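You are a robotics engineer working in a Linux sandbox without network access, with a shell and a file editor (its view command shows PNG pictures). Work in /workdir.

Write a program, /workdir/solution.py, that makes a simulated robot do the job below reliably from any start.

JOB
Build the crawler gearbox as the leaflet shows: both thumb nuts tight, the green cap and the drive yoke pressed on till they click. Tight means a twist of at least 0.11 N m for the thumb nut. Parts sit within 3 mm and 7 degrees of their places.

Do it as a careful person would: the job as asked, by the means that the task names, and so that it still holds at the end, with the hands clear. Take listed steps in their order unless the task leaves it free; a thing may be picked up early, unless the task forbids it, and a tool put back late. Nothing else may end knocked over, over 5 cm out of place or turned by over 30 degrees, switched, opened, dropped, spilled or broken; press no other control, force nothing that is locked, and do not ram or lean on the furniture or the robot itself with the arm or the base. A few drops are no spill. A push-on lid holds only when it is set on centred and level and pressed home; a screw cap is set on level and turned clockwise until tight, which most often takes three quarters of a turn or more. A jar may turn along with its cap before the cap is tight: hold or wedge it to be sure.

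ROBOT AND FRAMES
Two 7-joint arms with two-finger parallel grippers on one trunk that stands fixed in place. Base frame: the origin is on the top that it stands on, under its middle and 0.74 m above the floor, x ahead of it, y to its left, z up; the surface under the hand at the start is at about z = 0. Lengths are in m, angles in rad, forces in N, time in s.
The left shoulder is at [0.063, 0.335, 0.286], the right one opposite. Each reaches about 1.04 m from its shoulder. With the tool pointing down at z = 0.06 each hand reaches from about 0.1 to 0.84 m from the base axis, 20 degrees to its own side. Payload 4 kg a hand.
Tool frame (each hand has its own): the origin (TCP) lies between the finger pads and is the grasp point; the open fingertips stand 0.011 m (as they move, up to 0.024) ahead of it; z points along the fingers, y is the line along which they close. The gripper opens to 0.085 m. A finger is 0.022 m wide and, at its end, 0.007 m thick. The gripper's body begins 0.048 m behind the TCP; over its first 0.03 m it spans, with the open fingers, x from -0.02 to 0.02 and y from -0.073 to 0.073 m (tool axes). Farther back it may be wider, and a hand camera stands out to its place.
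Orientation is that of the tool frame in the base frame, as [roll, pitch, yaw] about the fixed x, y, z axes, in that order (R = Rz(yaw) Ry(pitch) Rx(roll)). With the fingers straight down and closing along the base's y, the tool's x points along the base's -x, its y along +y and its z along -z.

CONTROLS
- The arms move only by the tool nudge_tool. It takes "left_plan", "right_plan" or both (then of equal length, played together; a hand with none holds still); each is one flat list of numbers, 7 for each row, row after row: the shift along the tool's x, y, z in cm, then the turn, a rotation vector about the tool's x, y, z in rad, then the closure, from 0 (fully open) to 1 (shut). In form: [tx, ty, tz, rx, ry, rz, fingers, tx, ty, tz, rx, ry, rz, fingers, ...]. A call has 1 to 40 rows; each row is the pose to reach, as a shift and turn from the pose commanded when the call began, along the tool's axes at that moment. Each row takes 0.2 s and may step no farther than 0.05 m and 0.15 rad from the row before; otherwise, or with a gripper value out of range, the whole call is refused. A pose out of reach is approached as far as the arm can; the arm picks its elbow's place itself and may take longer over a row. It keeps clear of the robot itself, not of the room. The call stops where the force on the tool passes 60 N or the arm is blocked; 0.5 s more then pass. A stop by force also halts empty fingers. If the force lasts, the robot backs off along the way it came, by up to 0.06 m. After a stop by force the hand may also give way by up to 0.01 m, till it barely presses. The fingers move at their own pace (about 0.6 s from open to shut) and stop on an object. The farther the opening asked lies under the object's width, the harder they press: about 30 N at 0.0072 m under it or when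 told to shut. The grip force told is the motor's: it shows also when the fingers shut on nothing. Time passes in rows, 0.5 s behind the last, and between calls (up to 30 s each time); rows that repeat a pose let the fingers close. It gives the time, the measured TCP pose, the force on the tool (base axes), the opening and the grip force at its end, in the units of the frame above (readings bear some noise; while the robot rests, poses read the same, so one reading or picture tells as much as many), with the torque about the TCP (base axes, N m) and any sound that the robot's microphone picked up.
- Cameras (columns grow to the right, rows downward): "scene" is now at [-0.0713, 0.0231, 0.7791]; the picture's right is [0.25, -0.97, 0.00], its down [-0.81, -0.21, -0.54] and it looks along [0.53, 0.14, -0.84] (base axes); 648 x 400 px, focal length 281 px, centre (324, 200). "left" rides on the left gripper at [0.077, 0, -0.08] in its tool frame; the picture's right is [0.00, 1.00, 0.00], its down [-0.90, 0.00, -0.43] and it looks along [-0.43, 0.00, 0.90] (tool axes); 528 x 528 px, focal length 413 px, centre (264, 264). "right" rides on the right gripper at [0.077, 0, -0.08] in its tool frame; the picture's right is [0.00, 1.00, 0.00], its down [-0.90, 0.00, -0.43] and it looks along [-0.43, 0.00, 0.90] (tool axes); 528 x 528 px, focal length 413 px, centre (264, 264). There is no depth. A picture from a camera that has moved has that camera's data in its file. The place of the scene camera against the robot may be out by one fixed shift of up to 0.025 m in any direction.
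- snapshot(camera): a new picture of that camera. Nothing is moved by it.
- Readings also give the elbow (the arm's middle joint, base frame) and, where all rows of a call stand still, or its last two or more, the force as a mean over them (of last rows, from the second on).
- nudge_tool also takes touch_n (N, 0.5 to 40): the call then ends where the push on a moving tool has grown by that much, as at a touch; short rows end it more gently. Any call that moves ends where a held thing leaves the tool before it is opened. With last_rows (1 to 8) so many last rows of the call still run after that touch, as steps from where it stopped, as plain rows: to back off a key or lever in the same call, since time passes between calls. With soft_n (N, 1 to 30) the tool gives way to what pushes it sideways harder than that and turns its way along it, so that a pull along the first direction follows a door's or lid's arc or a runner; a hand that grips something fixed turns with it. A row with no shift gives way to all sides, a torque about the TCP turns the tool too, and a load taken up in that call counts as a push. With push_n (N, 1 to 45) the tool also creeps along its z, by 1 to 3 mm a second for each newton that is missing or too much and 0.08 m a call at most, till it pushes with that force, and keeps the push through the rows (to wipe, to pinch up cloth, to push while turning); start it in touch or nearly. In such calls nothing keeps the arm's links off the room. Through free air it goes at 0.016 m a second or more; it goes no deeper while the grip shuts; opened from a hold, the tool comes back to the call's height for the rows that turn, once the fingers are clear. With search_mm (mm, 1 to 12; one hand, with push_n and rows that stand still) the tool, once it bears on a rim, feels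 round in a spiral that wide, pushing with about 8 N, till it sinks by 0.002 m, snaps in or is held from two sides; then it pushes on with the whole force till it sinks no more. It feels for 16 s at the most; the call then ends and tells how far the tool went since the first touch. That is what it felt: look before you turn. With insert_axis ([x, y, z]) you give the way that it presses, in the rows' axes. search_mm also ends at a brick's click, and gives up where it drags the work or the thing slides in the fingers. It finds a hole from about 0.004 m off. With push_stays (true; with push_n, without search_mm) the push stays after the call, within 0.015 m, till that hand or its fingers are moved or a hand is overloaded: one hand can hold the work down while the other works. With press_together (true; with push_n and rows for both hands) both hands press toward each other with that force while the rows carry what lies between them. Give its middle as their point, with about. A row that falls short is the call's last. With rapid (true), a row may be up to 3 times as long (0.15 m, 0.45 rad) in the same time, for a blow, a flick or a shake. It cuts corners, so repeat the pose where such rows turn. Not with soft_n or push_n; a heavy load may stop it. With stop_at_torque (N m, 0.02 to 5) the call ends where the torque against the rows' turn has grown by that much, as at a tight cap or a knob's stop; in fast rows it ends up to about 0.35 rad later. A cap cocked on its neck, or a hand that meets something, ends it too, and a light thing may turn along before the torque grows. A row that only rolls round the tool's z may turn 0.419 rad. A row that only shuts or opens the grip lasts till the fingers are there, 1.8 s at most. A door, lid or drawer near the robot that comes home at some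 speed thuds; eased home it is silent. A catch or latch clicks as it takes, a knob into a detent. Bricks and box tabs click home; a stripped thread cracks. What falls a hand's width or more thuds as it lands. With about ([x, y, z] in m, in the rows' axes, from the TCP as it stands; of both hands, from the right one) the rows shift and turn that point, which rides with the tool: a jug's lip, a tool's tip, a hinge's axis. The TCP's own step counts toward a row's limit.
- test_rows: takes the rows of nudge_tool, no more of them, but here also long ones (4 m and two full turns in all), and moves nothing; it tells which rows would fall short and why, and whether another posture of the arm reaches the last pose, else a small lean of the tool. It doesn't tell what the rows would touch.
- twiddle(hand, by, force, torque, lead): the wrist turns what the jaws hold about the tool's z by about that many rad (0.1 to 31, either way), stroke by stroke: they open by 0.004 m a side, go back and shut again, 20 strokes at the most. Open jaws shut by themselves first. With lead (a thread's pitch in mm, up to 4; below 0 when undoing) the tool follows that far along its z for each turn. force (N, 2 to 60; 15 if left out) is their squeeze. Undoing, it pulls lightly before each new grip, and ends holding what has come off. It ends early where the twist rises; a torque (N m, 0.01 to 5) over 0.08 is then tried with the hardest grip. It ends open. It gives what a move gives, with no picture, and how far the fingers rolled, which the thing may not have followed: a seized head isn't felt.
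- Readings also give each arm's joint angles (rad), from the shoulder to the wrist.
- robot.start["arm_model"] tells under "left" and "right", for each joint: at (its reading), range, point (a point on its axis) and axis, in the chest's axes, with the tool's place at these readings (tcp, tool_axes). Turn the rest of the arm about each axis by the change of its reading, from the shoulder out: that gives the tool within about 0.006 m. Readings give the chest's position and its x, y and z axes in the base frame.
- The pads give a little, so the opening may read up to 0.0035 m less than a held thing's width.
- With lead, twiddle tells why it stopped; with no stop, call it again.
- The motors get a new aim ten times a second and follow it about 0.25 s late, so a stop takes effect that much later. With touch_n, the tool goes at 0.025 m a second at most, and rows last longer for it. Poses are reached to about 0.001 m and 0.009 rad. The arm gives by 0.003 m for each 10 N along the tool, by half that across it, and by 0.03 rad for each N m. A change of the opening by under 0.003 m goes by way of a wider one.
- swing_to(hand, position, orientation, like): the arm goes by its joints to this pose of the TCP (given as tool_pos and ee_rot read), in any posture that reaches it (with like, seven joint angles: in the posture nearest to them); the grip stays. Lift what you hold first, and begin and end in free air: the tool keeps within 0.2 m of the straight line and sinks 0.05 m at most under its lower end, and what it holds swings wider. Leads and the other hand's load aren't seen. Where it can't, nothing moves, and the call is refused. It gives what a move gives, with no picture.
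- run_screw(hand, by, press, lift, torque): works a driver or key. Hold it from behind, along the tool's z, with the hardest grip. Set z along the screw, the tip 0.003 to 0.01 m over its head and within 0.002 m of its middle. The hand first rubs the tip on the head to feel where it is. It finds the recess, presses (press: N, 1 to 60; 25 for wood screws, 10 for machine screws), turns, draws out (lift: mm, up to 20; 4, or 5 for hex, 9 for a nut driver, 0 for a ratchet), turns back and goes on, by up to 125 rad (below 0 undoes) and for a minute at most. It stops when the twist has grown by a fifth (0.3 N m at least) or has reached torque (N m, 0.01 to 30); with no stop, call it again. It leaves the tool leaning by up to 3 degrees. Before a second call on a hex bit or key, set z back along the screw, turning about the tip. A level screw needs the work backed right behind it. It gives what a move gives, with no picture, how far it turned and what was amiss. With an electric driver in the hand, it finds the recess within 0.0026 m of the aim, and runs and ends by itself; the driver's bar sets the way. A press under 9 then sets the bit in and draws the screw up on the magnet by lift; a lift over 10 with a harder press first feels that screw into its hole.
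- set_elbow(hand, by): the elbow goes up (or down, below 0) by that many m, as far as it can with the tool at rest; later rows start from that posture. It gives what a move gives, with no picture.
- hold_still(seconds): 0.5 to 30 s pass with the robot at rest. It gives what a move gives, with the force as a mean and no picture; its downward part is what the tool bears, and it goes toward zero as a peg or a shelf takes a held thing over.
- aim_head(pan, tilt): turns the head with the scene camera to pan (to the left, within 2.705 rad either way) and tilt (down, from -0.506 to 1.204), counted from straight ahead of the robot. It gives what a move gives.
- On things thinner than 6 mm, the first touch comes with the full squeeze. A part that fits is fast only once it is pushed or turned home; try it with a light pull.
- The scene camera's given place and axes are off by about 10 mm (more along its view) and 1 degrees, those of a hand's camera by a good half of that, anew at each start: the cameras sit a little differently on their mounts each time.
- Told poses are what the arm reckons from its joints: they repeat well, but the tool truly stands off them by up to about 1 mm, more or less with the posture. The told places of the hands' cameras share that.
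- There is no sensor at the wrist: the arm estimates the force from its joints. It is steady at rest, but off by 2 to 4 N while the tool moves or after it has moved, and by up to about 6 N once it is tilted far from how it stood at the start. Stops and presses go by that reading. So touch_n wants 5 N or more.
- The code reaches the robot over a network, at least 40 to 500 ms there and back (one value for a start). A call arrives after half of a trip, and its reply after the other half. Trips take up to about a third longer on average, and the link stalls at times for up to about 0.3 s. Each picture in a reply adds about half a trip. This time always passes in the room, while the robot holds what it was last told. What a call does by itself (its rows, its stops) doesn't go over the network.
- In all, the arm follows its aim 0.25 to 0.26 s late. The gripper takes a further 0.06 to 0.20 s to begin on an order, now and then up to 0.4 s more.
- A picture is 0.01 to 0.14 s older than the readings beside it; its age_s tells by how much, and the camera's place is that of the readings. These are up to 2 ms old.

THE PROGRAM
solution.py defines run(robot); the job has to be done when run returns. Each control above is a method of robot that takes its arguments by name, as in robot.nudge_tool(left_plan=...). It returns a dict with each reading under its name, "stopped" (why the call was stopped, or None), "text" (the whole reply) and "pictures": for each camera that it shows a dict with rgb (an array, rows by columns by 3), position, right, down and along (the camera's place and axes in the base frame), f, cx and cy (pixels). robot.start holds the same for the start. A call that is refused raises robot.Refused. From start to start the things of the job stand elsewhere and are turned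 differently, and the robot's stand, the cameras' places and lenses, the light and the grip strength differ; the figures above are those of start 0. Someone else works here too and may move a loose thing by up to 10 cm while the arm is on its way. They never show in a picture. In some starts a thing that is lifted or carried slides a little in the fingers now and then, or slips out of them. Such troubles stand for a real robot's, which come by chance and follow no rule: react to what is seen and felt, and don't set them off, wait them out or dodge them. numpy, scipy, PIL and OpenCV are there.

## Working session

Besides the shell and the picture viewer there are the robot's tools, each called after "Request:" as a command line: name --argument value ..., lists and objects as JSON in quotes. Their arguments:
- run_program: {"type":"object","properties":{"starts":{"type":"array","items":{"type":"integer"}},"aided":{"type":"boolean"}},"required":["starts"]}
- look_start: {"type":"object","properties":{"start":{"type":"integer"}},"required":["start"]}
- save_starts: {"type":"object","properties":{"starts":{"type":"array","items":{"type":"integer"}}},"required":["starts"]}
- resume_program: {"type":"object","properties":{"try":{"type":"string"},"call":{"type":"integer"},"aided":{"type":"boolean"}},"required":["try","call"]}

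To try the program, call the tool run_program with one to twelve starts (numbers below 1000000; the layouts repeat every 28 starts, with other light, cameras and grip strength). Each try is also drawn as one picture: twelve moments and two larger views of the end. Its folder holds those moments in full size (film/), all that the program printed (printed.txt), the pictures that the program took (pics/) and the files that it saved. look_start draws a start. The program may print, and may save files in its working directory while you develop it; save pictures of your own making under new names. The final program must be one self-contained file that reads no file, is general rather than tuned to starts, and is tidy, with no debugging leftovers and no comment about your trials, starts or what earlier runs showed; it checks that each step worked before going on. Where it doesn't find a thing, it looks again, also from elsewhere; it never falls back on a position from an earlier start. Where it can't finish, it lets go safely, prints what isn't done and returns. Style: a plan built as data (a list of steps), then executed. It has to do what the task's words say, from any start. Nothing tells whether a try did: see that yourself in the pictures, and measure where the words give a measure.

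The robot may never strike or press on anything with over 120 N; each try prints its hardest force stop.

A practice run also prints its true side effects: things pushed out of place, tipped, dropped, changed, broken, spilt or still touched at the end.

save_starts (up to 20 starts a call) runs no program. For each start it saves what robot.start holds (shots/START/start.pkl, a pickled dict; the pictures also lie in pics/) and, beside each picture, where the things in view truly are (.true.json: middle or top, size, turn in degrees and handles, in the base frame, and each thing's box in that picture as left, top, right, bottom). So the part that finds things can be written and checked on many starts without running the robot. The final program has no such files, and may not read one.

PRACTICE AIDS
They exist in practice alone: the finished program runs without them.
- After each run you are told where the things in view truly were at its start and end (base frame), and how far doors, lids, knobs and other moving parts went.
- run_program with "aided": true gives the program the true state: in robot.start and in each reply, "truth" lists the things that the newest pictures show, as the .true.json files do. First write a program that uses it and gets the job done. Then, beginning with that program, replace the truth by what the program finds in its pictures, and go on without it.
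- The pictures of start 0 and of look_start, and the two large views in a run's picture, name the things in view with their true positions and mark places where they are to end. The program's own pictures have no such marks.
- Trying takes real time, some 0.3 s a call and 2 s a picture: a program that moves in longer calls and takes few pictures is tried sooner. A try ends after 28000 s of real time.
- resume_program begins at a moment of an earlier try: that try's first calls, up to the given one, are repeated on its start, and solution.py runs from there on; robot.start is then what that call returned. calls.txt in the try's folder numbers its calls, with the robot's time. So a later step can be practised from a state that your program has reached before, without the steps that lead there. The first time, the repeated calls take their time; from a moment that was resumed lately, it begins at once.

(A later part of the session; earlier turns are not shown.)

```bash
cd /workdir && for s in 1 2 3 4 5; do echo "== $s"; grep "^!!\|LOST\|^survey\|search_mm\|sound\|heard" runs/020_start$s/log.txt | cut -c1-210 | head -14; done; awk '/STEP 15/,/STEP 16/' runs/020_start1/log.txt | cut -c1-420;  awk '/STEP 18/,0' runs/020_start1/log.txt | cut -c1-260 | head -16
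```

```text
== 1
survey 20 {'bearing': [[186, 145], [112, 135], [102, 69], [444, 304]], 'spacer': [[459, 62], [181, 233], [307, 313], [374, 346]]}
  #738 nudge_tool {'touch_n': 6.0} t1474 [277.4  70.4  80.2] F [1.7, -0.1, 5.5] M [0.02, 0.26, 0.12] w16.7 heard: snap
!! drive yoke: the left hand did not get there: out of reach
survey 1 {'bearing': [], 'long shaft': [], 'short shaft': [], 'output shaft': [], 'small gear': [], 'idler gear': [], 'large gear': [], 'spacer': [], 'bridge': [], 'thumb nut': [], 'spur gear': [], 'drive yoke'
!! drive yoke: no drive yoke was in sight
survey 1 {'bearing': [], 'long shaft': [], 'short shaft': [], 'output shaft': [], 'small gear': [], 'idler gear': [], 'large gear': [], 'spacer': [], 'bridge': [], 'thumb nut': [], 'spur gear': [], 'drive yoke'
!! drive yoke: no drive yoke was in sight
== 2
survey 20 {'bearing': [[255, 140], [149, 75], [378, -101], [62, 145], [134, 25]], 'spacer': [[106, -92], [348, 252], [47, -71]]}
  LOST #120 nudge_tool from [134.   25.4  88.1] tcp [133.7  25.1 115.2] to [227.6  -4.7 115.7] 0.0
!! first lower bearing: the right hand did not get there: stopped in row 15 (right hand): the held thing left the tool; the commanded pose is now the measured one
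  #151 nudge_tool {'push_n': 10, 'search_mm': 3} t264 [227.   -5.3  44.1] F [-0.1, 1.1, 1.4] M [-0.03, -0.06, -0.1] w21.6 went since the first touch: [-0.0002, -0.0008, -0.0063] | stopped in row 3: it sank and 
  LOST #409 nudge_tool from [ 170.5 -202.6   20.7] tcp [ 170.5 -202.9   44.8] to [ 170.6 -202.6  112.2] 0.0
!! large gear: the left hand did not get there: stopped in row 3 (left hand): the held thing left the tool; the commanded pose is now the measured one
!! first spacer: the spacer is not where it was
survey 6 {'bearing': [], 'long shaft': [], 'short shaft': [], 'output shaft': [], 'small gear': [], 'idler gear': [], 'large gear': [], 'spacer': [[348, 252]], 'bridge': []}
!! middle upper bearing: no bearing was in sight
survey 6 {'bearing': [], 'long shaft': [], 'short shaft': [], 'output shaft': [], 'small gear': [], 'idler gear': [], 'large gear': [], 'spacer': [[348, 252]], 'bridge': []}
!! middle upper bearing: no bearing was in sight
survey 6 {'bearing': [], 'long shaft': [], 'short shaft': [], 'output shaft': [], 'small gear': [], 'idler gear': [], 'large gear': [], 'spacer': [[347, 252]], 'bridge': []}
!! middle upper bearing: no bearing was in sight
== 3
survey 20 {}
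  #247 nudge_tool {'push_n': 10, 'search_mm': 3} t479 [226.9  16.6  61.9] F [-1.5, 1.0, 0.1] M [-0.05, -0.26, 0.06] w8.1 went since the first touch: [0.0001, 0.0023, -0.0164] | stopped in row 3: it sank and bea
  #249 nudge_tool {'push_n': 10, 'search_mm': 3} t498 [227.9  18.2  59.6] F [-4.1, 3.4, 6.3] M [-0.31, 0.2, 0.0] w8.1 went since the first touch: [0.0011, 0.0015, -0.0023]
  #710 nudge_tool {'touch_n': 6.0} t1584 [226.5 -27.8  79.2] F [0.2, 0.2, 1.0] M [-0.35, 0.09, 0.09] w16.7 heard: snap
!! drive yoke: the left hand did not get there: out of reach
survey 1 {'bearing': [], 'long shaft': [], 'short shaft': [], 'output shaft': [], 'small gear': [], 'idler gear': [], 'large gear': [], 'spacer': [], 'bridge': [], 'thumb nut': [], 'spur gear': [], 'drive yoke'
!! drive yoke: no drive yoke was in sight
survey 1 {'bearing': [], 'long shaft': [], 'short shaft': [], 'output shaft': [], 'small gear': [], 'idler gear': [], 'large gear': [], 'spacer': [], 'bridge': [], 'thumb nut': [], 'spur gear': [], 'drive yoke'
!! drive yoke: no drive yoke was in sight
== 4
survey 20 {'bearing': [[310, 170], [142, 11], [73, -55]], 'spacer': [[199, 224], [381, 193], [280, -103], [228, 272], [337, 309]]}
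!! small gear: the fingers touched something beside the small gear
!! small gear: the fingers touched something beside the small gear
!! small gear: the fingers touched something beside the small gear
== 5
survey 20 {'bearing': [[126, 132], [265, 57], [159, -66]], 'spacer': [[296, 182], [390, 55], [269, -367], [185, 287], [70, 10]]}
  #131 nudge_tool {'push_n': 10, 'search_mm': 3} t297 [276.8 -55.1  43.9] F [1.5, 0.6, 10.2] M [-0.49, -0.18, 0.13] w21.8 went since the first touch: [-0.0009, 0.0013, 0.0001]
  #226 nudge_tool {'push_n': 10, 'search_mm': 3} t452 [279.4 -56.2  93.3] F [0.4, 2.4, 10.1] M [-0.01, 0.0, -0.08] w8.2 went since the first touch: [0.0016, -0.0019, -0.0022]
  #228 nudge_tool {'push_n': 10, 'search_mm': 3} t465 [276.6 -59.   77.1] F [0.1, -0.4, 2.1] M [0.09, -0.02, 0.03] w8.2 went since the first touch: [-0.003, -0.0025, -0.0159] | stopped in row 3: it sank and bea
survey 6 {'bearing': [], 'long shaft': [], 'short shaft': [], 'output shaft': [], 'small gear': [], 'idler gear': [], 'large gear': [], 'spacer': [[185, 287]], 'bridge': []}
!! output upper bearing: no bearing was in sight
survey 6 {'bearing': [], 'long shaft': [], 'short shaft': [], 'output shaft': [], 'small gear': [], 'idler gear': [], 'large gear': [], 'spacer': [[185, 286]], 'bridge': []}
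!! output upper bearing: no bearing was in sight
survey 6 {'bearing': [], 'long shaft': [], 'short shaft': [], 'output shaft': [], 'small gear': [], 'idler gear': [], 'large gear': [], 'spacer': [[185, 286]], 'bridge': []}
!! output upper bearing: no bearing was in sight
STEP 15 first thumb nut call 586
 approach thumb nut [184.5  68.9   0. ] left head -1.57 lean 0.00
 located v120 [184.8  68.2  -0.5] yaw 0.000
 in_hand v121 [0.28, -0.07, -0.0] hold [-0.3 -0.  30.9] w23.9 aimerr [-0.2 -0.3 -0. ]
 in_hand v122 [0.23, -0.05, -0.0] hold [-0.3 -0.  30.9] w23.9 aimerr [-0.6  0.5  0. ]
 in_hand v123 [0.77, -0.07, -0.0] hold [-0.3 -0.  30.9] w23.9 aimerr [0.1 0.6 0.5]
  #611 nudge_tool {'touch_n': 6.0} t934 [277.3 190.5  82.5] F [0.8, 0.1, 2.2] M [-0.18, 0.1, 0.08] w23.9 stopped in row 10: TOUCH
   foot [-82.4   0.3  51.6]
  #612 twiddle {'by': 25.0, 'lead': 1.0, 'torque': 0.15} t996 [277.5 190.1  79.1] F [1.0, 0.0, 0.8] M [-0.1, 0.22, 0.14] w35.7 fingers rolled: 15.708 | strokes: 6
  #613 twiddle {'by': 25.0, 'lead': 1.0, 'torque': 0.15} t1066 [277.7 189.8  77.4] F [-0.2, -0.3, 0.3] M [0.02, 0.04, 0.02] w36.5 fingers rolled: 15.708 | strokes: 6
  #614 twiddle {'by': 25.0, 'lead': 1.0, 'torque': 0.15} t1116 [277.4 189.5  76.3] F [0.2, -0.7, 2.9] M [0.16, 0.07, 0.08] w35.7 fingers rolled: 6.964 | strokes: 5 | stopped: the twist at the wrist rose to the torque asked for
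STEP 16 second thumb nut call 619
STEP 18 drive yoke call 709
 approach drive yoke [ 272.9 -178.3    0. ] left head -1.57 lean 0.00
 located v142 [ 273.3 -175.7   -0.1] yaw 1.745
 in_hand v143 [0.31, -0.27, -0.0] hold [-0.3 -0.  27.2] w16.7 aimerr [-0.  -0.3 -0.1]
 in_hand v144 [0.57, 0.16, 0.0] hold [-0.3 -0.  27.2] w16.7 aimerr [ 0.7 -0.2 -0.3]
 in_hand v145 [-0.89, 2.61, 0.01] hold [-0.3 -0.  27.2] w16.7 aimerr [-0.   0.1  0.4]
  #738 nudge_tool {'touch_n': 6.0} t1474 [277.4  70.4  80.2] F [1.7, -0.1, 5.5] M [0.02, 0.26, 0.12] w16.7 heard: snap
   foot [37.8  0.5 53. ]
  #739 nudge_tool {'push_n': 10} t1477 [277.5  70.4  80.1] F [0.1, -0.2, 9.7] M [0.06, 0.09, 0.11] w16.7 
  #740 nudge_tool {'push_n': 20} t1479 [277.2  69.8  77.7] F [-0.7, 1.1, 18.3] M [0.08, 0.14, 0.05] w16.7 
  #741 nudge_tool {'push_n': 30} t1481 [277.2  69.8  77.5] F [-1.8, 3.7, 29.5] M [0.06, 0.25, 0.12] w16.3 
  #742 nudge_tool {'push_n': 40} t1484 [277.2  69.8  77.3] F [-3.3, 5.6, 41.8] M [0.14, 0.29, 0.15] w16.3 
!! drive yoke: the left hand did not get there: out of reach
survey 1 {'bearing': [], 'long shaft': [], 'short shaft': [], 'output shaft': [], 'small gear': [], 'idler gear': [], 'large gear': [], 'spacer': [], 'bridge': [], 'thumb nut': [], 'spur gear': [], 'drive yoke': []}
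!! drive yoke: no drive yoke was in sight
survey 1 {'bearing': [], 'long shaft': [], 'short shaft': [], 'output shaft': [], 'small gear': [], 'idler gear': [], 'large gear': [], 'spacer': [], 'bridge': [], 'thumb nut': [], 'spur gear': [], 'drive yoke': []}
```

```bash
cd /workdir; ls; wc -l src/*; cat build.sh; cat lg.sh
```

```text
ba.py
ba2.py
ba3.py
base0.py
base1.py
build.sh
col.py
crop.py
dev_tail.py
dims.py
dims2.py
find1.py
lg.sh
lib0.py
montage.py
ortho.py
pics
pk.py
runs
shots
solution.py
src
start0
t2.py
t3.py
t4.py
t_feat.py
t_find.py
t_map.py
vhead.py
   75 src/00_head.py
  144 src/10_parts.py
  166 src/20_vision.py
  145 src/25_find.py
   98 src/30_table.py
  184 src/40_hand.py
  292 src/50_job.py
    5 src/90_run.py
 1109 total
#!/bin/bash
# build.sh [dev LAST [RESUME]]
cd /workdir; cat src/*.py > solution.py
if [ "$1" = dev ]; then echo "LAST=${2:-20};RESUME='$3'" >> solution.py; cat dev_tail.py >> solution.py; fi
python3 -c "import ast;ast.parse(open('solution.py').read())"
#!/bin/bash
grep -v "^  File\|^    [a-z~^_(]" /workdir/runs/$1/log.txt | cut -c1-${2:-260}
```

```bash
cd /workdir; cat src/00_head.py src/10_parts.py
```

```text
"""Builds the crawler gearbox as its leaflet shows.

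Both hands survey the table and calibrate their cameras on the gearbox's base. Each step of
PLAN then fetches one part, watches it in the fingers on its way, feels it onto its seat,
fastens it if it is a nut or a snap-on part, and checks the result in a picture.
"""

import itertools
from dataclasses import astuple, dataclass, field, replace
from functools import cached_property

import cv2
import numpy as np
from scipy import ndimage
from scipy.optimize import least_squares
from scipy.spatial import cKDTree
from scipy.spatial.transform import Rotation

MM = 0.001
AHEAD, LEFT, UP = np.eye(3)


class Trouble(Exception):
    """Something did not go as it should; the step may be tried again."""


def wrap(angle):
    return (angle + np.pi) % (2 * np.pi) - np.pi


def heading(angle):
    return np.stack([np.cos(angle), np.sin(angle), np.zeros_like(angle)], axis=-1)


CIRCLE = heading(np.arange(24) * np.pi / 12)


def bearing_of(vector):
    return np.arctan2(vector[1], vector[0])


def turned(yaw):
    return Rotation.from_euler("z", yaw).as_matrix()


def apart(one, other):
    """The level distance between two points."""
    return np.hypot(one[0] - other[0], one[1] - other[1])


@dataclass(frozen=True)
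class Frame:
    """Where a thing is: the middle of its foot, and its axes."""
    origin: np.ndarray
    axes: np.ndarray

    @property
    def yaw(self):
        return bearing_of(self.axes[:, 0])

    def at(self, local):
        return self.origin + np.asarray(local) @ self.axes.T

    def local(self, points):
        return (points - self.origin) @ self.axes

    def carrying(self, inner):
        """The frame that is given in this one's axes."""
        return Frame(self.at(inner.origin), self.axes @ inner.axes)

    def relative(self, other):
        """Another frame, given in this one's axes."""
        return Frame(self.local(other.origin), self.axes.T @ other.axes)


# ---------------------------------------------------------------------------
# The parts and the plan
# ---------------------------------------------------------------------------

RED, GREEN, WARM = (1, -1, 0), (-0.5, 1, -0.5), (1, 0, -1)
NOT_RED, NOT_GREEN = (-1, 1, 0), (0.5, -1, 0.5)
DARK, LIGHT = (-0.33, -0.33, -0.33), (0.33, 0.33, 0.33)
ANY = (-9, 9)


@dataclass(frozen=True)
class Edge:
    """An edge that shows in pictures, in mm. The tone is a mix of colours that is higher inside
    the edge than outside (None: any change). Of a circle "all" shows, or its "near" or "far"
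    arc; a "wall" is a cylinder's two outlines from z up to top; a "line" runs along y."""
    radius: float
    z: float
    tone: tuple = None
    arc: str = "all"
    teeth: int = 0
    top: float = 0.0
    x: float = 0.0
    y: float = 0.0


@dataclass(frozen=True)
class Patch:
    """How a part looks from afar: ranges of its tones, its width in mm and its middle's redness."""
    red: tuple
    blue: tuple
    light: tuple
    width: tuple
    middle: tuple = ANY


@dataclass(frozen=True)
class Kind:
    """A kind of part. The fingertips are set at the height tip above its foot."""
    name: str
    width: float
    height: float
    tip: float
    edges: tuple
    patch: Patch = None
    length: float = 0.0


@dataclass(eq=False)
class Part:
    kind: Kind
    frame: Frame
    tried: list = field(default_factory=list)


@dataclass(frozen=True)
class Step:
    """One part's way into the gearbox: its place along the base, the height of its foot when it
    is home, the height of the pin or pocket that it goes onto, and what makes it fast."""
    name: str
    kind: Kind
    x: float
    seat: float
    mouth: float
    fastening: str = None


def shaft(name, length, tone):
    edges = (Edge(4, length - 32, tone, "wall", top=length - 7), Edge(4, length - 1, tone, "far"))
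    return Kind(name, 8 * MM, length * MM, (length - 18) * MM, edges)


def rings(z):
    return tuple(Edge(radius, z, x=x / MM) for x in POCKETS for radius in (14.0, 11.65))


POCKETS = FIRST, MIDDLE, OUTPUT = -37.5 * MM, -7.5 * MM, 37.5 * MM
STUDS = (-82.5 * MM, 82.5 * MM)
SCREWS = tuple(Edge(3, z, DARK, x=x, y=y * side) for side in (-1, 1) for x, y, z in
               ((-64.5, 23, 16.1), (65.5, 23, 16.1), (-102, 34, 8.1), (102, 34, 8.1)))
BASE_EDGES = SCREWS + rings(19)

BEARING = Kind("bearing", 22 * MM, 7 * MM, 3.5 * MM,
               (Edge(9, 6.9, RED), Edge(6, 6.9, NOT_RED)),
               Patch((0.25, 9), (-0.25, 0.3), ANY, (14, 27), (-9, 0.32)))
LONG_SHAFT = shaft("long shaft", 66, None)
SHORT_SHAFT = shaft("short shaft", 45, DARK)
OUTPUT_SHAFT = shaft("output shaft", 56, WARM)
SMALL_GEAR = Kind("small gear", 19 * MM, 15 * MM, 3 * MM,
                  (Edge(10.8, 14, WARM, "far", 16), Edge(10.8, 1, WARM, "near", 16), Edge(4.4, 15, DARK)),
                  Patch((0.1, 0.45), (-1.2, -0.35), ANY, (20, 34)))
IDLER_GEAR = Kind("idler gear", 39 * MM, 15 * MM, 3 * MM,
                  (Edge(20.7, 13.5, LIGHT, "all", 32), Edge(4.4, 15, DARK), Edge(14.5, 13.5)),
                  Patch((0.06, 0.25), (-0.15, 0.06), (0.0, 9), (37, 52)))
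LARGE_GEAR = Kind("large gear", 49 * MM, 15 * MM, 3 * MM,
                  (Edge(25.3, 13.5, DARK, "far", 40), Edge(25.3, 1.5, DARK, "near", 40),
                   Edge(4.4, 15, DARK), Edge(19.1, 13.5)),
                  Patch((-0.05, 0.15), (0.07, 0.3), (-9, -0.3), (44, 62)))
SPACER = Kind("spacer", 15 * MM, 24 * MM, 6 * MM,
              (Edge(7.5, 24, RED, "far"), Edge(7.5, 0, RED, "near"), Edge(7.5, 4, RED, "wall", top=22),
               Edge(3.3, 24)),
              Patch((0.25, 9), (-0.25, 0.3), ANY, (14, 30), (0.38, 9)))
BRIDGE = Kind("bridge", 34 * MM, 10 * MM, 1 * MM,
              rings(10) + tuple(Edge(3.4, 7, DARK, x=x / MM) for x in STUDS), length=190 * MM)
NUT = Kind("thumb nut", 22 * MM, 18 * MM, 7 * MM,
           (Edge(11.2, 18, DARK, "far", 30), Edge(11.2, 6, DARK, "near", 30), Edge(3, 18, DARK)),
           Patch((-0.05, 0.15), (0.05, 0.3), (-9, -0.45), (19, 31)))
SPUR_GEAR = Kind("spur gear", 49 * MM, 12 * MM, 2.5 * MM,
                 (Edge(25.2, 10.5, WARM, "far", 62), Edge(25.2, 0.8, WARM, "near", 62),
                  Edge(4.2, 12, DARK), Edge(19.6, 10.5)),
                 Patch((0.4, 9), (-1.2, -0.25), ANY, (45, 62)))
PRONGS = tuple(Edge(half, z, arc="line", x=x * side) for side in (-1, 1) for half, z, x in
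               ((3, 24, 5), (3, 24, 8), (4.5, 14, 5)))
YOKE = Kind("drive yoke", 17 * MM, 24 * MM, 3 * MM,
            (Edge(8.5, 14, NOT_GREEN),),
            Patch((0.03, 0.18), (0.02, 0.18), (-0.45, 9), (12, 26)))
CAP = Kind("green cap", 18 * MM, 15 * MM, 4 * MM,
           (Edge(8.9, 13, GREEN, "far"), Edge(8.9, 0, GREEN, "near"), Edge(8.9, 2, GREEN, "wall", top=12)),
           Patch((-0.9, -0.2), (-0.7, -0.12), ANY, (16, 28)))
LOOSE_KINDS = (BEARING, SMALL_GEAR, IDLER_GEAR, LARGE_GEAR, SPACER, NUT, SPUR_GEAR, YOKE, CAP)

PLAN = [
    Step("first lower bearing", BEARING, FIRST, 16 * MM, 19 * MM),
    Step("middle lower bearing", BEARING, MIDDLE, 16 * MM, 19 * MM),
    Step("output lower bearing", BEARING, OUTPUT, 16 * MM, 19 * MM),
    Step("long shaft", LONG_SHAFT, FIRST, 8 * MM, 23 * MM),
    Step("short shaft", SHORT_SHAFT, MIDDLE, 8 * MM, 23 * MM),
    Step("output shaft", OUTPUT_SHAFT, OUTPUT, 8 * MM, 23 * MM),
    Step("small gear", SMALL_GEAR, FIRST, 23 * MM, 74 * MM),
    Step("idler gear", IDLER_GEAR, MIDDLE, 23 * MM, 53 * MM),
    Step("large gear", LARGE_GEAR, OUTPUT, 23 * MM, 64 * MM),
    Step("first spacer", SPACER, STUDS[0], 16 * MM, 62 * MM),
    Step("second spacer", SPACER, STUDS[1], 16 * MM, 62 * MM),
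    Step("bridge", BRIDGE, 0.0, 40 * MM, 74 * MM),
    Step("first upper bearing", BEARING, FIRST, 47 * MM, 74 * MM),
    Step("middle upper bearing", BEARING, MIDDLE, 47 * MM, 53 * MM),
    Step("output upper bearing", BEARING, OUTPUT, 47 * MM, 64 * MM),
    Step("first thumb nut", NUT, STUDS[0], 47 * MM, 62 * MM, "screw"),
    Step("second thumb nut", NUT, STUDS[1], 47 * MM, 62 * MM, "screw"),
    Step("spur gear", SPUR_GEAR, FIRST, 54 * MM, 74 * MM),
    Step("drive yoke", YOKE, OUTPUT, 54 * MM, 64 * MM, "snap"),
    Step("green cap", CAP, FIRST, 66 * MM, 74 * MM, "snap"),
]
```

```bash
cd /workdir; cat src/20_vision.py src/25_find.py src/30_table.py
```

```text
# ---------------------------------------------------------------------------
# Pictures
# ---------------------------------------------------------------------------

class View:
    """A hand camera's picture, with the camera's place corrected by the hand's mount."""

    def __init__(self, picture, mount):
        self.rgb = picture["rgb"]
        self.image = cv2.GaussianBlur(self.rgb.astype(np.float32), (0, 0), 0.6)
        self.focal = picture["f"]
        self.centre = np.array([picture["cx"], picture["cy"]]) - 0.5
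        self.told_eye = np.array(picture["position"], float)
        told = np.stack([picture["right"], picture["down"], picture["along"]], axis=1)
        self.told_axes = Rotation.from_matrix(told).as_matrix()
        self.set_mount(mount)

    def set_mount(self, mount):
        self.eye = self.told_eye + self.told_axes @ mount[:3]
        self.axes = self.told_axes @ Rotation.from_rotvec(mount[3:]).as_matrix()

    def project(self, points):
        local = (points - self.eye) @ self.axes
        return self.centre + self.focal * local[..., :2] / np.maximum(local[..., 2:], 1e-3)

    def on_level(self, pixels, z):
        """The points at height z that are seen at these pixels."""
        flat = (np.asarray(pixels, float) - self.centre) / self.focal
        rays = np.concatenate([flat, np.ones_like(flat[..., :1])], axis=-1) @ self.axes.T
        return self.eye + rays * (z - self.eye[2]) / np.minimum(rays[..., 2:], -1e-3)

    def shows(self, pixels, border=3):
        size = np.array(self.rgb.shape[1::-1])
        return np.all((pixels >= border) & (pixels < size - 1 - border), axis=-1)

    def lookup(self, layer, pixels):
        """A layer's values at these pixels; zero outside the picture."""
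        seen = self.shows(pixels, 0)
        columns, rows = np.moveaxis(np.rint(pixels * seen[..., None]).astype(int), -1, 0)
        return layer[rows, columns] * seen

    def sample(self, pixels):
        flat = pixels.reshape(-1, pixels.shape[-2], 2).astype(np.float32)
        values = cv2.remap(self.image, flat, None, cv2.INTER_CUBIC, borderMode=cv2.BORDER_REPLICATE)
        return values.reshape(pixels.shape[:-1] + (3,))

    @cached_property
    def tones(self):
        """Redness, blueness and lightness of each pixel, as log ratios to the table's own."""
        logs = np.log(cv2.GaussianBlur(self.image, (0, 0), 0.7) + 4)
        red, blue, light = logs[..., 0] - logs[..., 1], logs[..., 2] - logs[..., 1], logs[..., 1]
        table = ((red > -0.3) & (red < -0.03) & (blue > -0.2) & (blue < 0.12)
                 & (red + 0.6 * blue < -0.075) & (light > 3.8))
        if table.sum() < 500:
            table = np.ones_like(table)
        return tuple(tone - np.median(tone[table]) for tone in (red, blue, light))

    @cached_property
    def bare_table(self):
        red, blue, light = self.tones
        return (np.hypot(red, blue) < 0.06) & (light > -1.0)


# ---------------------------------------------------------------------------
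# Fitting a known shape to the edges in pictures
# ---------------------------------------------------------------------------

def trace(edge, eye):
    """Points along an edge with outward normals and tangents, all in the part's own frame."""
    centre, radius = np.array([edge.x, edge.y, edge.z]) * MM, edge.radius * MM
    if edge.arc == "line":
        points = centre + np.linspace(-radius, radius, 6)[:, None] * LEFT
        return points[:, None], np.tile(AHEAD, (6, 1)), np.tile(LEFT, (6, 1))
    toward = bearing_of(eye - centre)
    grazing = np.arccos(min(1.0, radius / max(apart(eye, centre), 1e-6)))
    if edge.arc == "wall":
        count = 14 if grazing > 1.0 else 0
        rise = np.tile(np.linspace(0, (edge.top - edge.z) * MM, count), 2)
        normals = heading(toward + np.repeat([grazing, -grazing], count))
        points = centre + radius * normals + rise[:, None] * UP
        return points[:, None], normals, np.tile(UP, (2 * count, 1))
    count = edge.teeth or 40
    angles = np.arange(count) * 2 * np.pi / count
    near = np.abs(wrap(angles - toward)) < grazing
    angles = angles[{"all": near | ~near, "near": near, "far": ~near}[edge.arc]]
    across = np.linspace(-np.pi, np.pi, 9) / count if edge.teeth else np.zeros(1)
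    return centre + radius * heading(angles[:, None] + across), heading(angles), heading(angles + np.pi / 2)


def edge_slopes(view, edge, frame, motions, offsets):
    """For each visible point of an edge: how many pixels each motion shifts it outward, and
    the picture's slope at the given outward offsets. Of a toothed edge the tips count."""
    points, normals, tangents = trace(edge, frame.local(view.eye))
    points = frame.at(points)
    middle = points[:, points.shape[1] // 2]
    pixels = view.project(middle)
    seen = view.shows(pixels)
    if not seen.any():
        return np.zeros((0, len(motions))), np.zeros((0, len(offsets)))
    along = view.project(middle + 1e-4 * tangents @ frame.axes.T) - pixels
    outward = np.stack([along[:, 1], -along[:, 0]], axis=1)
    outward /= np.linalg.norm(outward, axis=1, keepdims=True) + 1e-12
    away = view.project(middle + 1e-4 * normals @ frame.axes.T) - pixels
    outward *= np.sign((away * outward).sum(axis=1, keepdims=True))
    nudged = [middle + 1e-5 * (m[:3] + np.cross(m[3:], middle - frame.origin)) for m in motions]
    rates = 1e5 * ((view.project(np.array(nudged)) - pixels) * outward).sum(axis=2).T
    reach = np.concatenate([[offsets[0] - 0.5], offsets, [offsets[-1] + 0.5]])
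    line = view.sample(view.project(points[seen])[:, :, None]
                       + outward[seen][:, None, None] * reach[:, None])
    if edge.tone is None:
        return rates[seen], np.linalg.norm(line[:, 0, :-2] - line[:, 0, 2:], axis=2) / 1.7
    level = (line @ np.array(edge.tone, np.float32)).max(axis=1)
    return rates[seen], level[:, :-2] - level[:, 2:]


def fit(views, edges, frame, motions, span=3 * MM):
    """Move a shape by the given motions till its edges lie on those in the views. The first
    two motions are searched over the span. Gives its frame and the share of edge points met."""
    motions = np.array(motions, float)

    def gather(reach):
        offsets = np.arange(-reach, reach + 0.1, 0.5)
        found = [edge_slopes(view, edge, frame, motions, offsets) for view in views for edge in edges]
        return offsets, np.concatenate([f[0] for f in found]), np.concatenate([f[1] for f in found])

    def moved(amounts):
        twist = amounts @ motions[:len(amounts)]
        return Frame(frame.origin + twist[:3], Rotation.from_rotvec(twist[3:]).as_matrix() @ frame.axes)

    for width in (span, span / 3) if span else ():
        offsets, rates, slopes = gather(20)
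        if len(rates) < 8:
            return frame, 0.0
        steps = np.linspace(-width, width, 25)
        grid = np.array(list(itertools.product(steps, repeat=min(2, len(motions)))))
        index = np.rint((grid @ rates[:, :grid.shape[1]].T - offsets[0]) * 2).astype(int)
        votes = np.pad(np.sqrt(np.clip(slopes, 0, 40)), ((0, 0), (1, 1)))
        scores = votes[np.arange(len(votes)), np.clip(index + 1, 0, len(offsets) + 1)].sum(axis=1)
        frame = moved(grid[scores.argmax()])

    share = 0.0
    for reach, scale in ((3, 1.5), (2.5, 1.0), (2, 0.6), (2, 0.4), (2, 0.4)):
        offsets, rates, slopes = gather(reach)
        if len(rates) < 8:
            return frame, 0.0
        rows, peak = np.arange(len(slopes)), slopes[:, 1:-1].argmax(axis=1) + 1
        before, top, after = (slopes[rows, peak + i] for i in (-1, 0, 1))
        real = (top >= before) & (top >= after) & (top > 2.0)
        misses = offsets[peak] + 0.25 * (before - after) / np.minimum(before - 2 * top + after, -1e-6)
        misses = np.where(real, misses, 0.0)
        weights = real * np.clip(top / 8, 0, 1) / (1 + (misses / scale) ** 2)
        normal = rates.T @ (rates * weights[:, None]) + np.eye(len(motions)) / (2 * MM) ** 2
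        frame = moved(np.linalg.solve(normal, rates.T @ (weights * misses)))
        share = np.mean(real & (np.abs(misses) < 0.9))
    return frame, share


def shifts(*directions):
    return [np.concatenate([direction, np.zeros(3)]) for direction in directions]


def turns(lever, *axes):
    """Turns, scaled so that one unit of each moves a point at the lever's distance by one unit."""
    return [np.concatenate([np.zeros(3), axis / lever]) for axis in axes]


# ---------------------------------------------------------------------------
# Finding things from afar
# ---------------------------------------------------------------------------

def within(value, limits):
    return (value >= limits[0]) & (value <= limits[1])


def blobs(view, mask, thinnest=2):
    """The mask's connected regions that lie wholly in the picture, each with its convex hull."""
    mask = cv2.morphologyEx(mask.astype(np.uint8), cv2.MORPH_CLOSE, np.ones((3, 3), np.uint8))
    mask = ndimage.binary_opening(mask, np.ones((thinnest, thinnest)))
    count, labels, stats, _ = cv2.connectedComponentsWithStats(mask.astype(np.uint8))
    for label in range(1, count):
        x, y, width, height, area = stats[label]
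        if area >= 40 and view.shows(np.array([[x, y], [x + width, y + height]]), 1).all():
            region = labels == label
            yield region, cv2.convexHull(cv2.findNonZero(region.astype(np.uint8)))[:, 0]


def find_loose(view):
    """The loose parts that a view shows standing on the bare table."""
    red, blue, light = view.tones
    vivid = (np.abs(red) > 0.22) | (blue < -0.3)
    regions = list(blobs(view, vivid))
    regions += [blob for blob in blobs(view, ~view.bare_table) if vivid[blob[0]].mean() < 0.08]
    found = []
    for region, hull in regions:
        moments, sides = cv2.moments(hull), cv2.minAreaRect(hull)[1]
        area = moments["m00"] + cv2.arcLength(hull, True) / 2
        if moments["m00"] < 20 or region.sum() < 0.4 * area or max(sides) > 2.2 * min(sides):
            continue
        pixel = np.array([moments["m10"], moments["m01"]]) / moments["m00"]
        sight = view.on_level(pixel, 8 * MM) - view.eye
        depth, distance = sight @ view.axes[:, 2], np.linalg.norm(sight)
        if sight[2] > -0.55 * distance:
            continue
        width = 2 * np.sqrt(area / np.pi * depth / distance) * depth / view.focal / MM
        middle = view.lookup(red, pixel + np.linspace(0.1, 0.6, 6)[:, None, None] * (hull - pixel)).mean()
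        looks = (*(np.median(tone[region]) for tone in (red, blue, light)), width, middle)
        for kind in LOOSE_KINDS:
            if all(map(within, looks, astuple(kind.patch))):
                place = view.on_level(pixel, max(7 * MM, 0.55 * kind.height)) * (1, 1, 0)
                around = view.project(place + (kind.width / 2 + 12 * MM) * CIRCLE)
                if view.lookup(view.bare_table, around).mean() > 0.45:
                    found.append(Part(kind, Frame(place, np.eye(3))))
    return found


def find_slab(view, mask, z, length, width):
    """The frame of a level slab of this size that the mask shows around height z, or None."""
    for _, hull in blobs(view, mask, thinnest=5):
        outline = view.on_level(hull, z)[:, :2].astype(np.float32)
        (x, y), sides, angle = cv2.minAreaRect(outline / MM)
        if within(max(sides) - length / MM, (-10, 22)) and within(min(sides) - width / MM, (-5, 12)):
            yaw = np.radians(angle) + (0 if sides[0] > sides[1] else np.pi / 2)
            return Frame(np.array([x, y, 0.0]) * MM, turned(yaw))
    return None


def find_plate(view, edges, foot, z, width):
    """The frame of the blue plate of this width, turned the way that its rings lie, or None."""
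    red, blue, _ = view.tones
    slab = find_slab(view, (red < -0.1) & (blue > 0.25), foot + z, 190 * MM, width)
    if slab is None:
        return None
    frame = Frame(slab.origin + foot * UP, slab.axes)
    middle_ring = [edge for edge in edges if edge.x == MIDDLE / MM]
    both_ways = [edge for edge in edges if edge not in middle_ring]
    for span in (6 * MM, 4 * MM, 3 * MM):
        frame, share = fit([view], both_ways, frame, shifts(AHEAD, LEFT, UP) + turns(0.08, UP), span)
    ways = frame, Frame(frame.origin, turned(frame.yaw + np.pi))
    frame = max(ways, key=lambda way: fit([view], middle_ring, way, shifts(AHEAD, LEFT), 0)[1])
    return frame if share > 0.4 else None


def find_base(view):
    return find_plate(view, BASE_EDGES, 0.0, 12 * MM, 60 * MM)


def find_bridge(view):
    frame = find_plate(view, BRIDGE.edges, 11 * MM, 4 * MM, BRIDGE.width)
    return [Part(BRIDGE, frame)] if frame else []


def find_rack(view):
    red, blue, light = view.tones
    grey = within(red, (0.04, 0.2)) & within(blue, (0.045, 0.22)) & (light < 0.1)
    return find_slab(view, grey, 3 * MM, 141 * MM, 43 * MM)


def find_shafts(views, rack):
    """The shafts in the rack's sockets: the brass one, and of the others the dark one is short."""
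    found = []
    for x in (-45 * MM, 0.0, 45 * MM):
        place = rack.at([x, 0, 6 * MM])
        column = place + np.linspace(25 * MM, 42 * MM, 9)[:, None] * UP
        tones = [[np.median(view.lookup(tone, view.project(column))) for tone in view.tones] for view in views]
        found.append((np.median(tones, axis=0), Frame(place, np.eye(3))))
    brass, *others = sorted(found, key=lambda item: item[0][1])
    dark, silver = sorted(others, key=lambda item: item[0][2])
    return [Part(OUTPUT_SHAFT, brass[1]), Part(SHORT_SHAFT, dark[1]), Part(LONG_SHAFT, silver[1])]


def find_prongs(views, frame):
    """The yoke's frame, turned so that its x runs from prong to prong."""
    def score(yaw):
        slopes = [edge_slopes(view, edge, Frame(frame.origin, turned(yaw)), shifts(UP), np.zeros(1))[1]
                  for view in views for edge in PRONGS]
        return np.sqrt(np.concatenate(slopes)).sum()

    return Frame(frame.origin, turned(max(np.radians(np.arange(0, 180, 2)), key=score)))


def screw_sightings(view, base):
    """The base's screws that show clearly in a view, as their places on the base and pixels."""
    base, _ = fit([view], BASE_EDGES, base, shifts(AHEAD, LEFT, UP) + turns(0.08, UP), 2 * MM)
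    for screw in SCREWS:
        frame, share = fit([view], [screw], base, shifts(AHEAD, LEFT), 1 * MM)
        place = np.array([screw.x, screw.y, screw.z]) * MM
        pixel = view.project(frame.at(place))
        if share > 0.7 and view.shows(pixel, 12):
            yield view, place, pixel


def calibrate(sightings, base):
    """The camera's mount and the base's frame that explain all sightings of the base's screws."""
    views = {view for view, _, _ in sightings}
    if len(views) < 3 or len(sightings) < 14:
        raise Trouble("the base's screws are not seen well enough")

    def misses(values):
        frame = Frame(values[6:9], turned(values[9]))
        for view in views:
            view.set_mount(values[:6])
        priors = [values[:3] / (20 * MM), values[3:6] / 0.03, [values[8] / (0.5 * MM)]]
        return np.concatenate([view.project(frame.at(place)) - pixel for view, place, pixel in sightings] + priors)

    guess = np.concatenate([np.zeros(6), base.origin, [base.yaw]])
    result = least_squares(misses, guess, loss="soft_l1", f_scale=0.5, x_scale=0.01)
    if np.median(np.abs(result.fun)) > 0.6:
        raise Trouble("the views of the base do not agree")
    return result.x[:6], Frame(result.x[6:9], turned(result.x[9]))


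# ---------------------------------------------------------------------------
# What stands on the table
# ---------------------------------------------------------------------------

CELL = 5 * MM
SHOULDERS = {"left": np.array([0.063, 0.335, 0.286]), "right": np.array([0.063, -0.335, 0.286])}


def spread(low, high, step=4 * MM):
    return np.linspace(low, high, int(np.ceil((high - low) / step)) + 1)


def cylinder(place, radius, height):
    """Points on the wall and the top of an upright cylinder."""
    circle = heading(spread(0, 2 * np.pi, 4 * MM / radius))
    wall = [place + radius * circle + z * UP for z in spread(0, height)]
    return np.concatenate(wall + [place + r * circle + height * UP for r in spread(0, radius)])


def block(frame, length, width, height):
    """Points that fill a block standing on the frame's origin."""
    sides = spread(-length / 2, length / 2), spread(-width / 2, width / 2), spread(0, height, 6 * MM)
    return frame.at(np.stack(np.meshgrid(*sides), axis=-1).reshape(-1, 3))


def outline(part):
    if part.kind is BRIDGE:
        return block(part.frame, BRIDGE.length, BRIDGE.width, BRIDGE.height)
    return cylinder(part.frame.origin, part.kind.width / 2, part.kind.height)


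def robot_body():
    """The head's post with its foot and its overhanging plate, and the arms' pedestals,
    with some of the distance that the robot keeps from itself."""
    plate = Frame(np.array([0.04, 0, 0.08]), np.eye(3))
    return np.concatenate([cylinder(np.zeros(3), 0.052, 0.012), cylinder(np.zeros(3), 0.04, 0.5),
                           block(plate, 0.08, 0.05, 0.03)]
                          + [cylinder(place * (1, 1, 0), 0.062, 0.35) for place in SHOULDERS.values()])


class Table:
    """The loose parts, the parts built in so far, and all else that the hands must keep clear of."""

    def __init__(self):
        x, y = np.meshgrid(np.arange(-0.1, 0.75, CELL), np.arange(-0.6, 0.6, CELL), indexing="ij")
        self.cells = np.stack([x, y, np.zeros_like(x)], axis=-1)
        self.loose, self.built = [], []
        self.fixed = robot_body()

    def map_out(self, views, base, rack):
        """Whatever hides the table and is no part of the job counts as an obstacle: a sheet of
        paper behind the base as a leaflet that leans back, anything else that is wide as a wall."""
        bare, paper = np.zeros((2,) + self.cells.shape[:2], bool)
        for view in views:
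            red, blue, light = view.tones
            pixels = view.project(self.cells)
            bare |= view.lookup(view.bare_table, pixels)
            paper |= view.lookup((red > 0.06) & (np.abs(blue) < 0.12) & (light > -0.15), pixels)
        fixtures = [block(base, 0.216, 0.08, 8 * MM), block(base, 0.19, 0.06, 19 * MM),
                    block(rack, 0.14, 0.044, 4 * MM), block(rack, 0.105, 0.016, 14 * MM)]
        fixtures += [cylinder(base.at([x, 0, 0]), 3 * MM, 62 * MM) for x in STUDS]
        known = np.concatenate(fixtures + [robot_body()] + [outline(part) for part in self.loose])
        near_known = cKDTree(known[:, :2]).query(self.cells[..., :2], distance_upper_bound=0.012)[0] < 0.012
        other = ndimage.binary_opening(~bare & ~near_known, np.ones((2, 2)))
        leaflet = other & ndimage.binary_closing(paper, np.ones((7, 7))) & (self.cells[..., 0] > base.origin[0])
        leaflet = ndimage.binary_opening(leaflet, np.ones((9, 15)))
        behind = np.cumsum(np.cumsum(leaflet, axis=0) > 0, axis=0) * CELL
        slope = ndimage.maximum_filter(2.75 * behind, size=(3, 7))
        sheet = within(slope, (CELL, 0.32))
        wide = ndimage.binary_opening(ndimage.maximum_filter(other, 3), np.ones((27, 27))) & (slope == 0)
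        wall = wide & ~ndimage.binary_erosion(wide)
        heights = [self.cells[other] + z * UP for z in (0.01, 0.02, 0.03)]
        heights += [self.cells[sheet] + (slope[sheet, None] - drop) * UP for drop in (0.0, 0.007)]
        heights += [self.cells[wall] + z * UP for z in spread(0.04, 0.36, 0.01)]
        self.fixed = np.concatenate(fixtures + heights + [robot_body()])

    def note(self, view):
        """Bring the list of loose parts up to date with a view."""
        seen = find_loose(view) + find_bridge(view)
        for part in list(self.loose):
            spot = part.frame.origin + part.kind.height / 2 * UP + 0.4 * part.kind.width * CIRCLE
            if view.lookup(view.bare_table, view.project(spot)).all() and part.kind.patch:
                self.loose.remove(part)
        for new in seen:
            if any(part.kind is new.kind is BRIDGE for part in self.built):
                continue
            same = [part for part in self.loose if apart(part.frame.origin, new.frame.origin) < 14 * MM
                    or part.kind is new.kind is BRIDGE]
            if same:
                same[0].kind, same[0].frame = new.kind, new.frame
            else:
                self.loose.append(new)

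    def obstacles(self, without=None):
        parts = [outline(part) for part in self.loose + self.built if part is not without]
        return cKDTree(np.concatenate([self.fixed] + parts))
```

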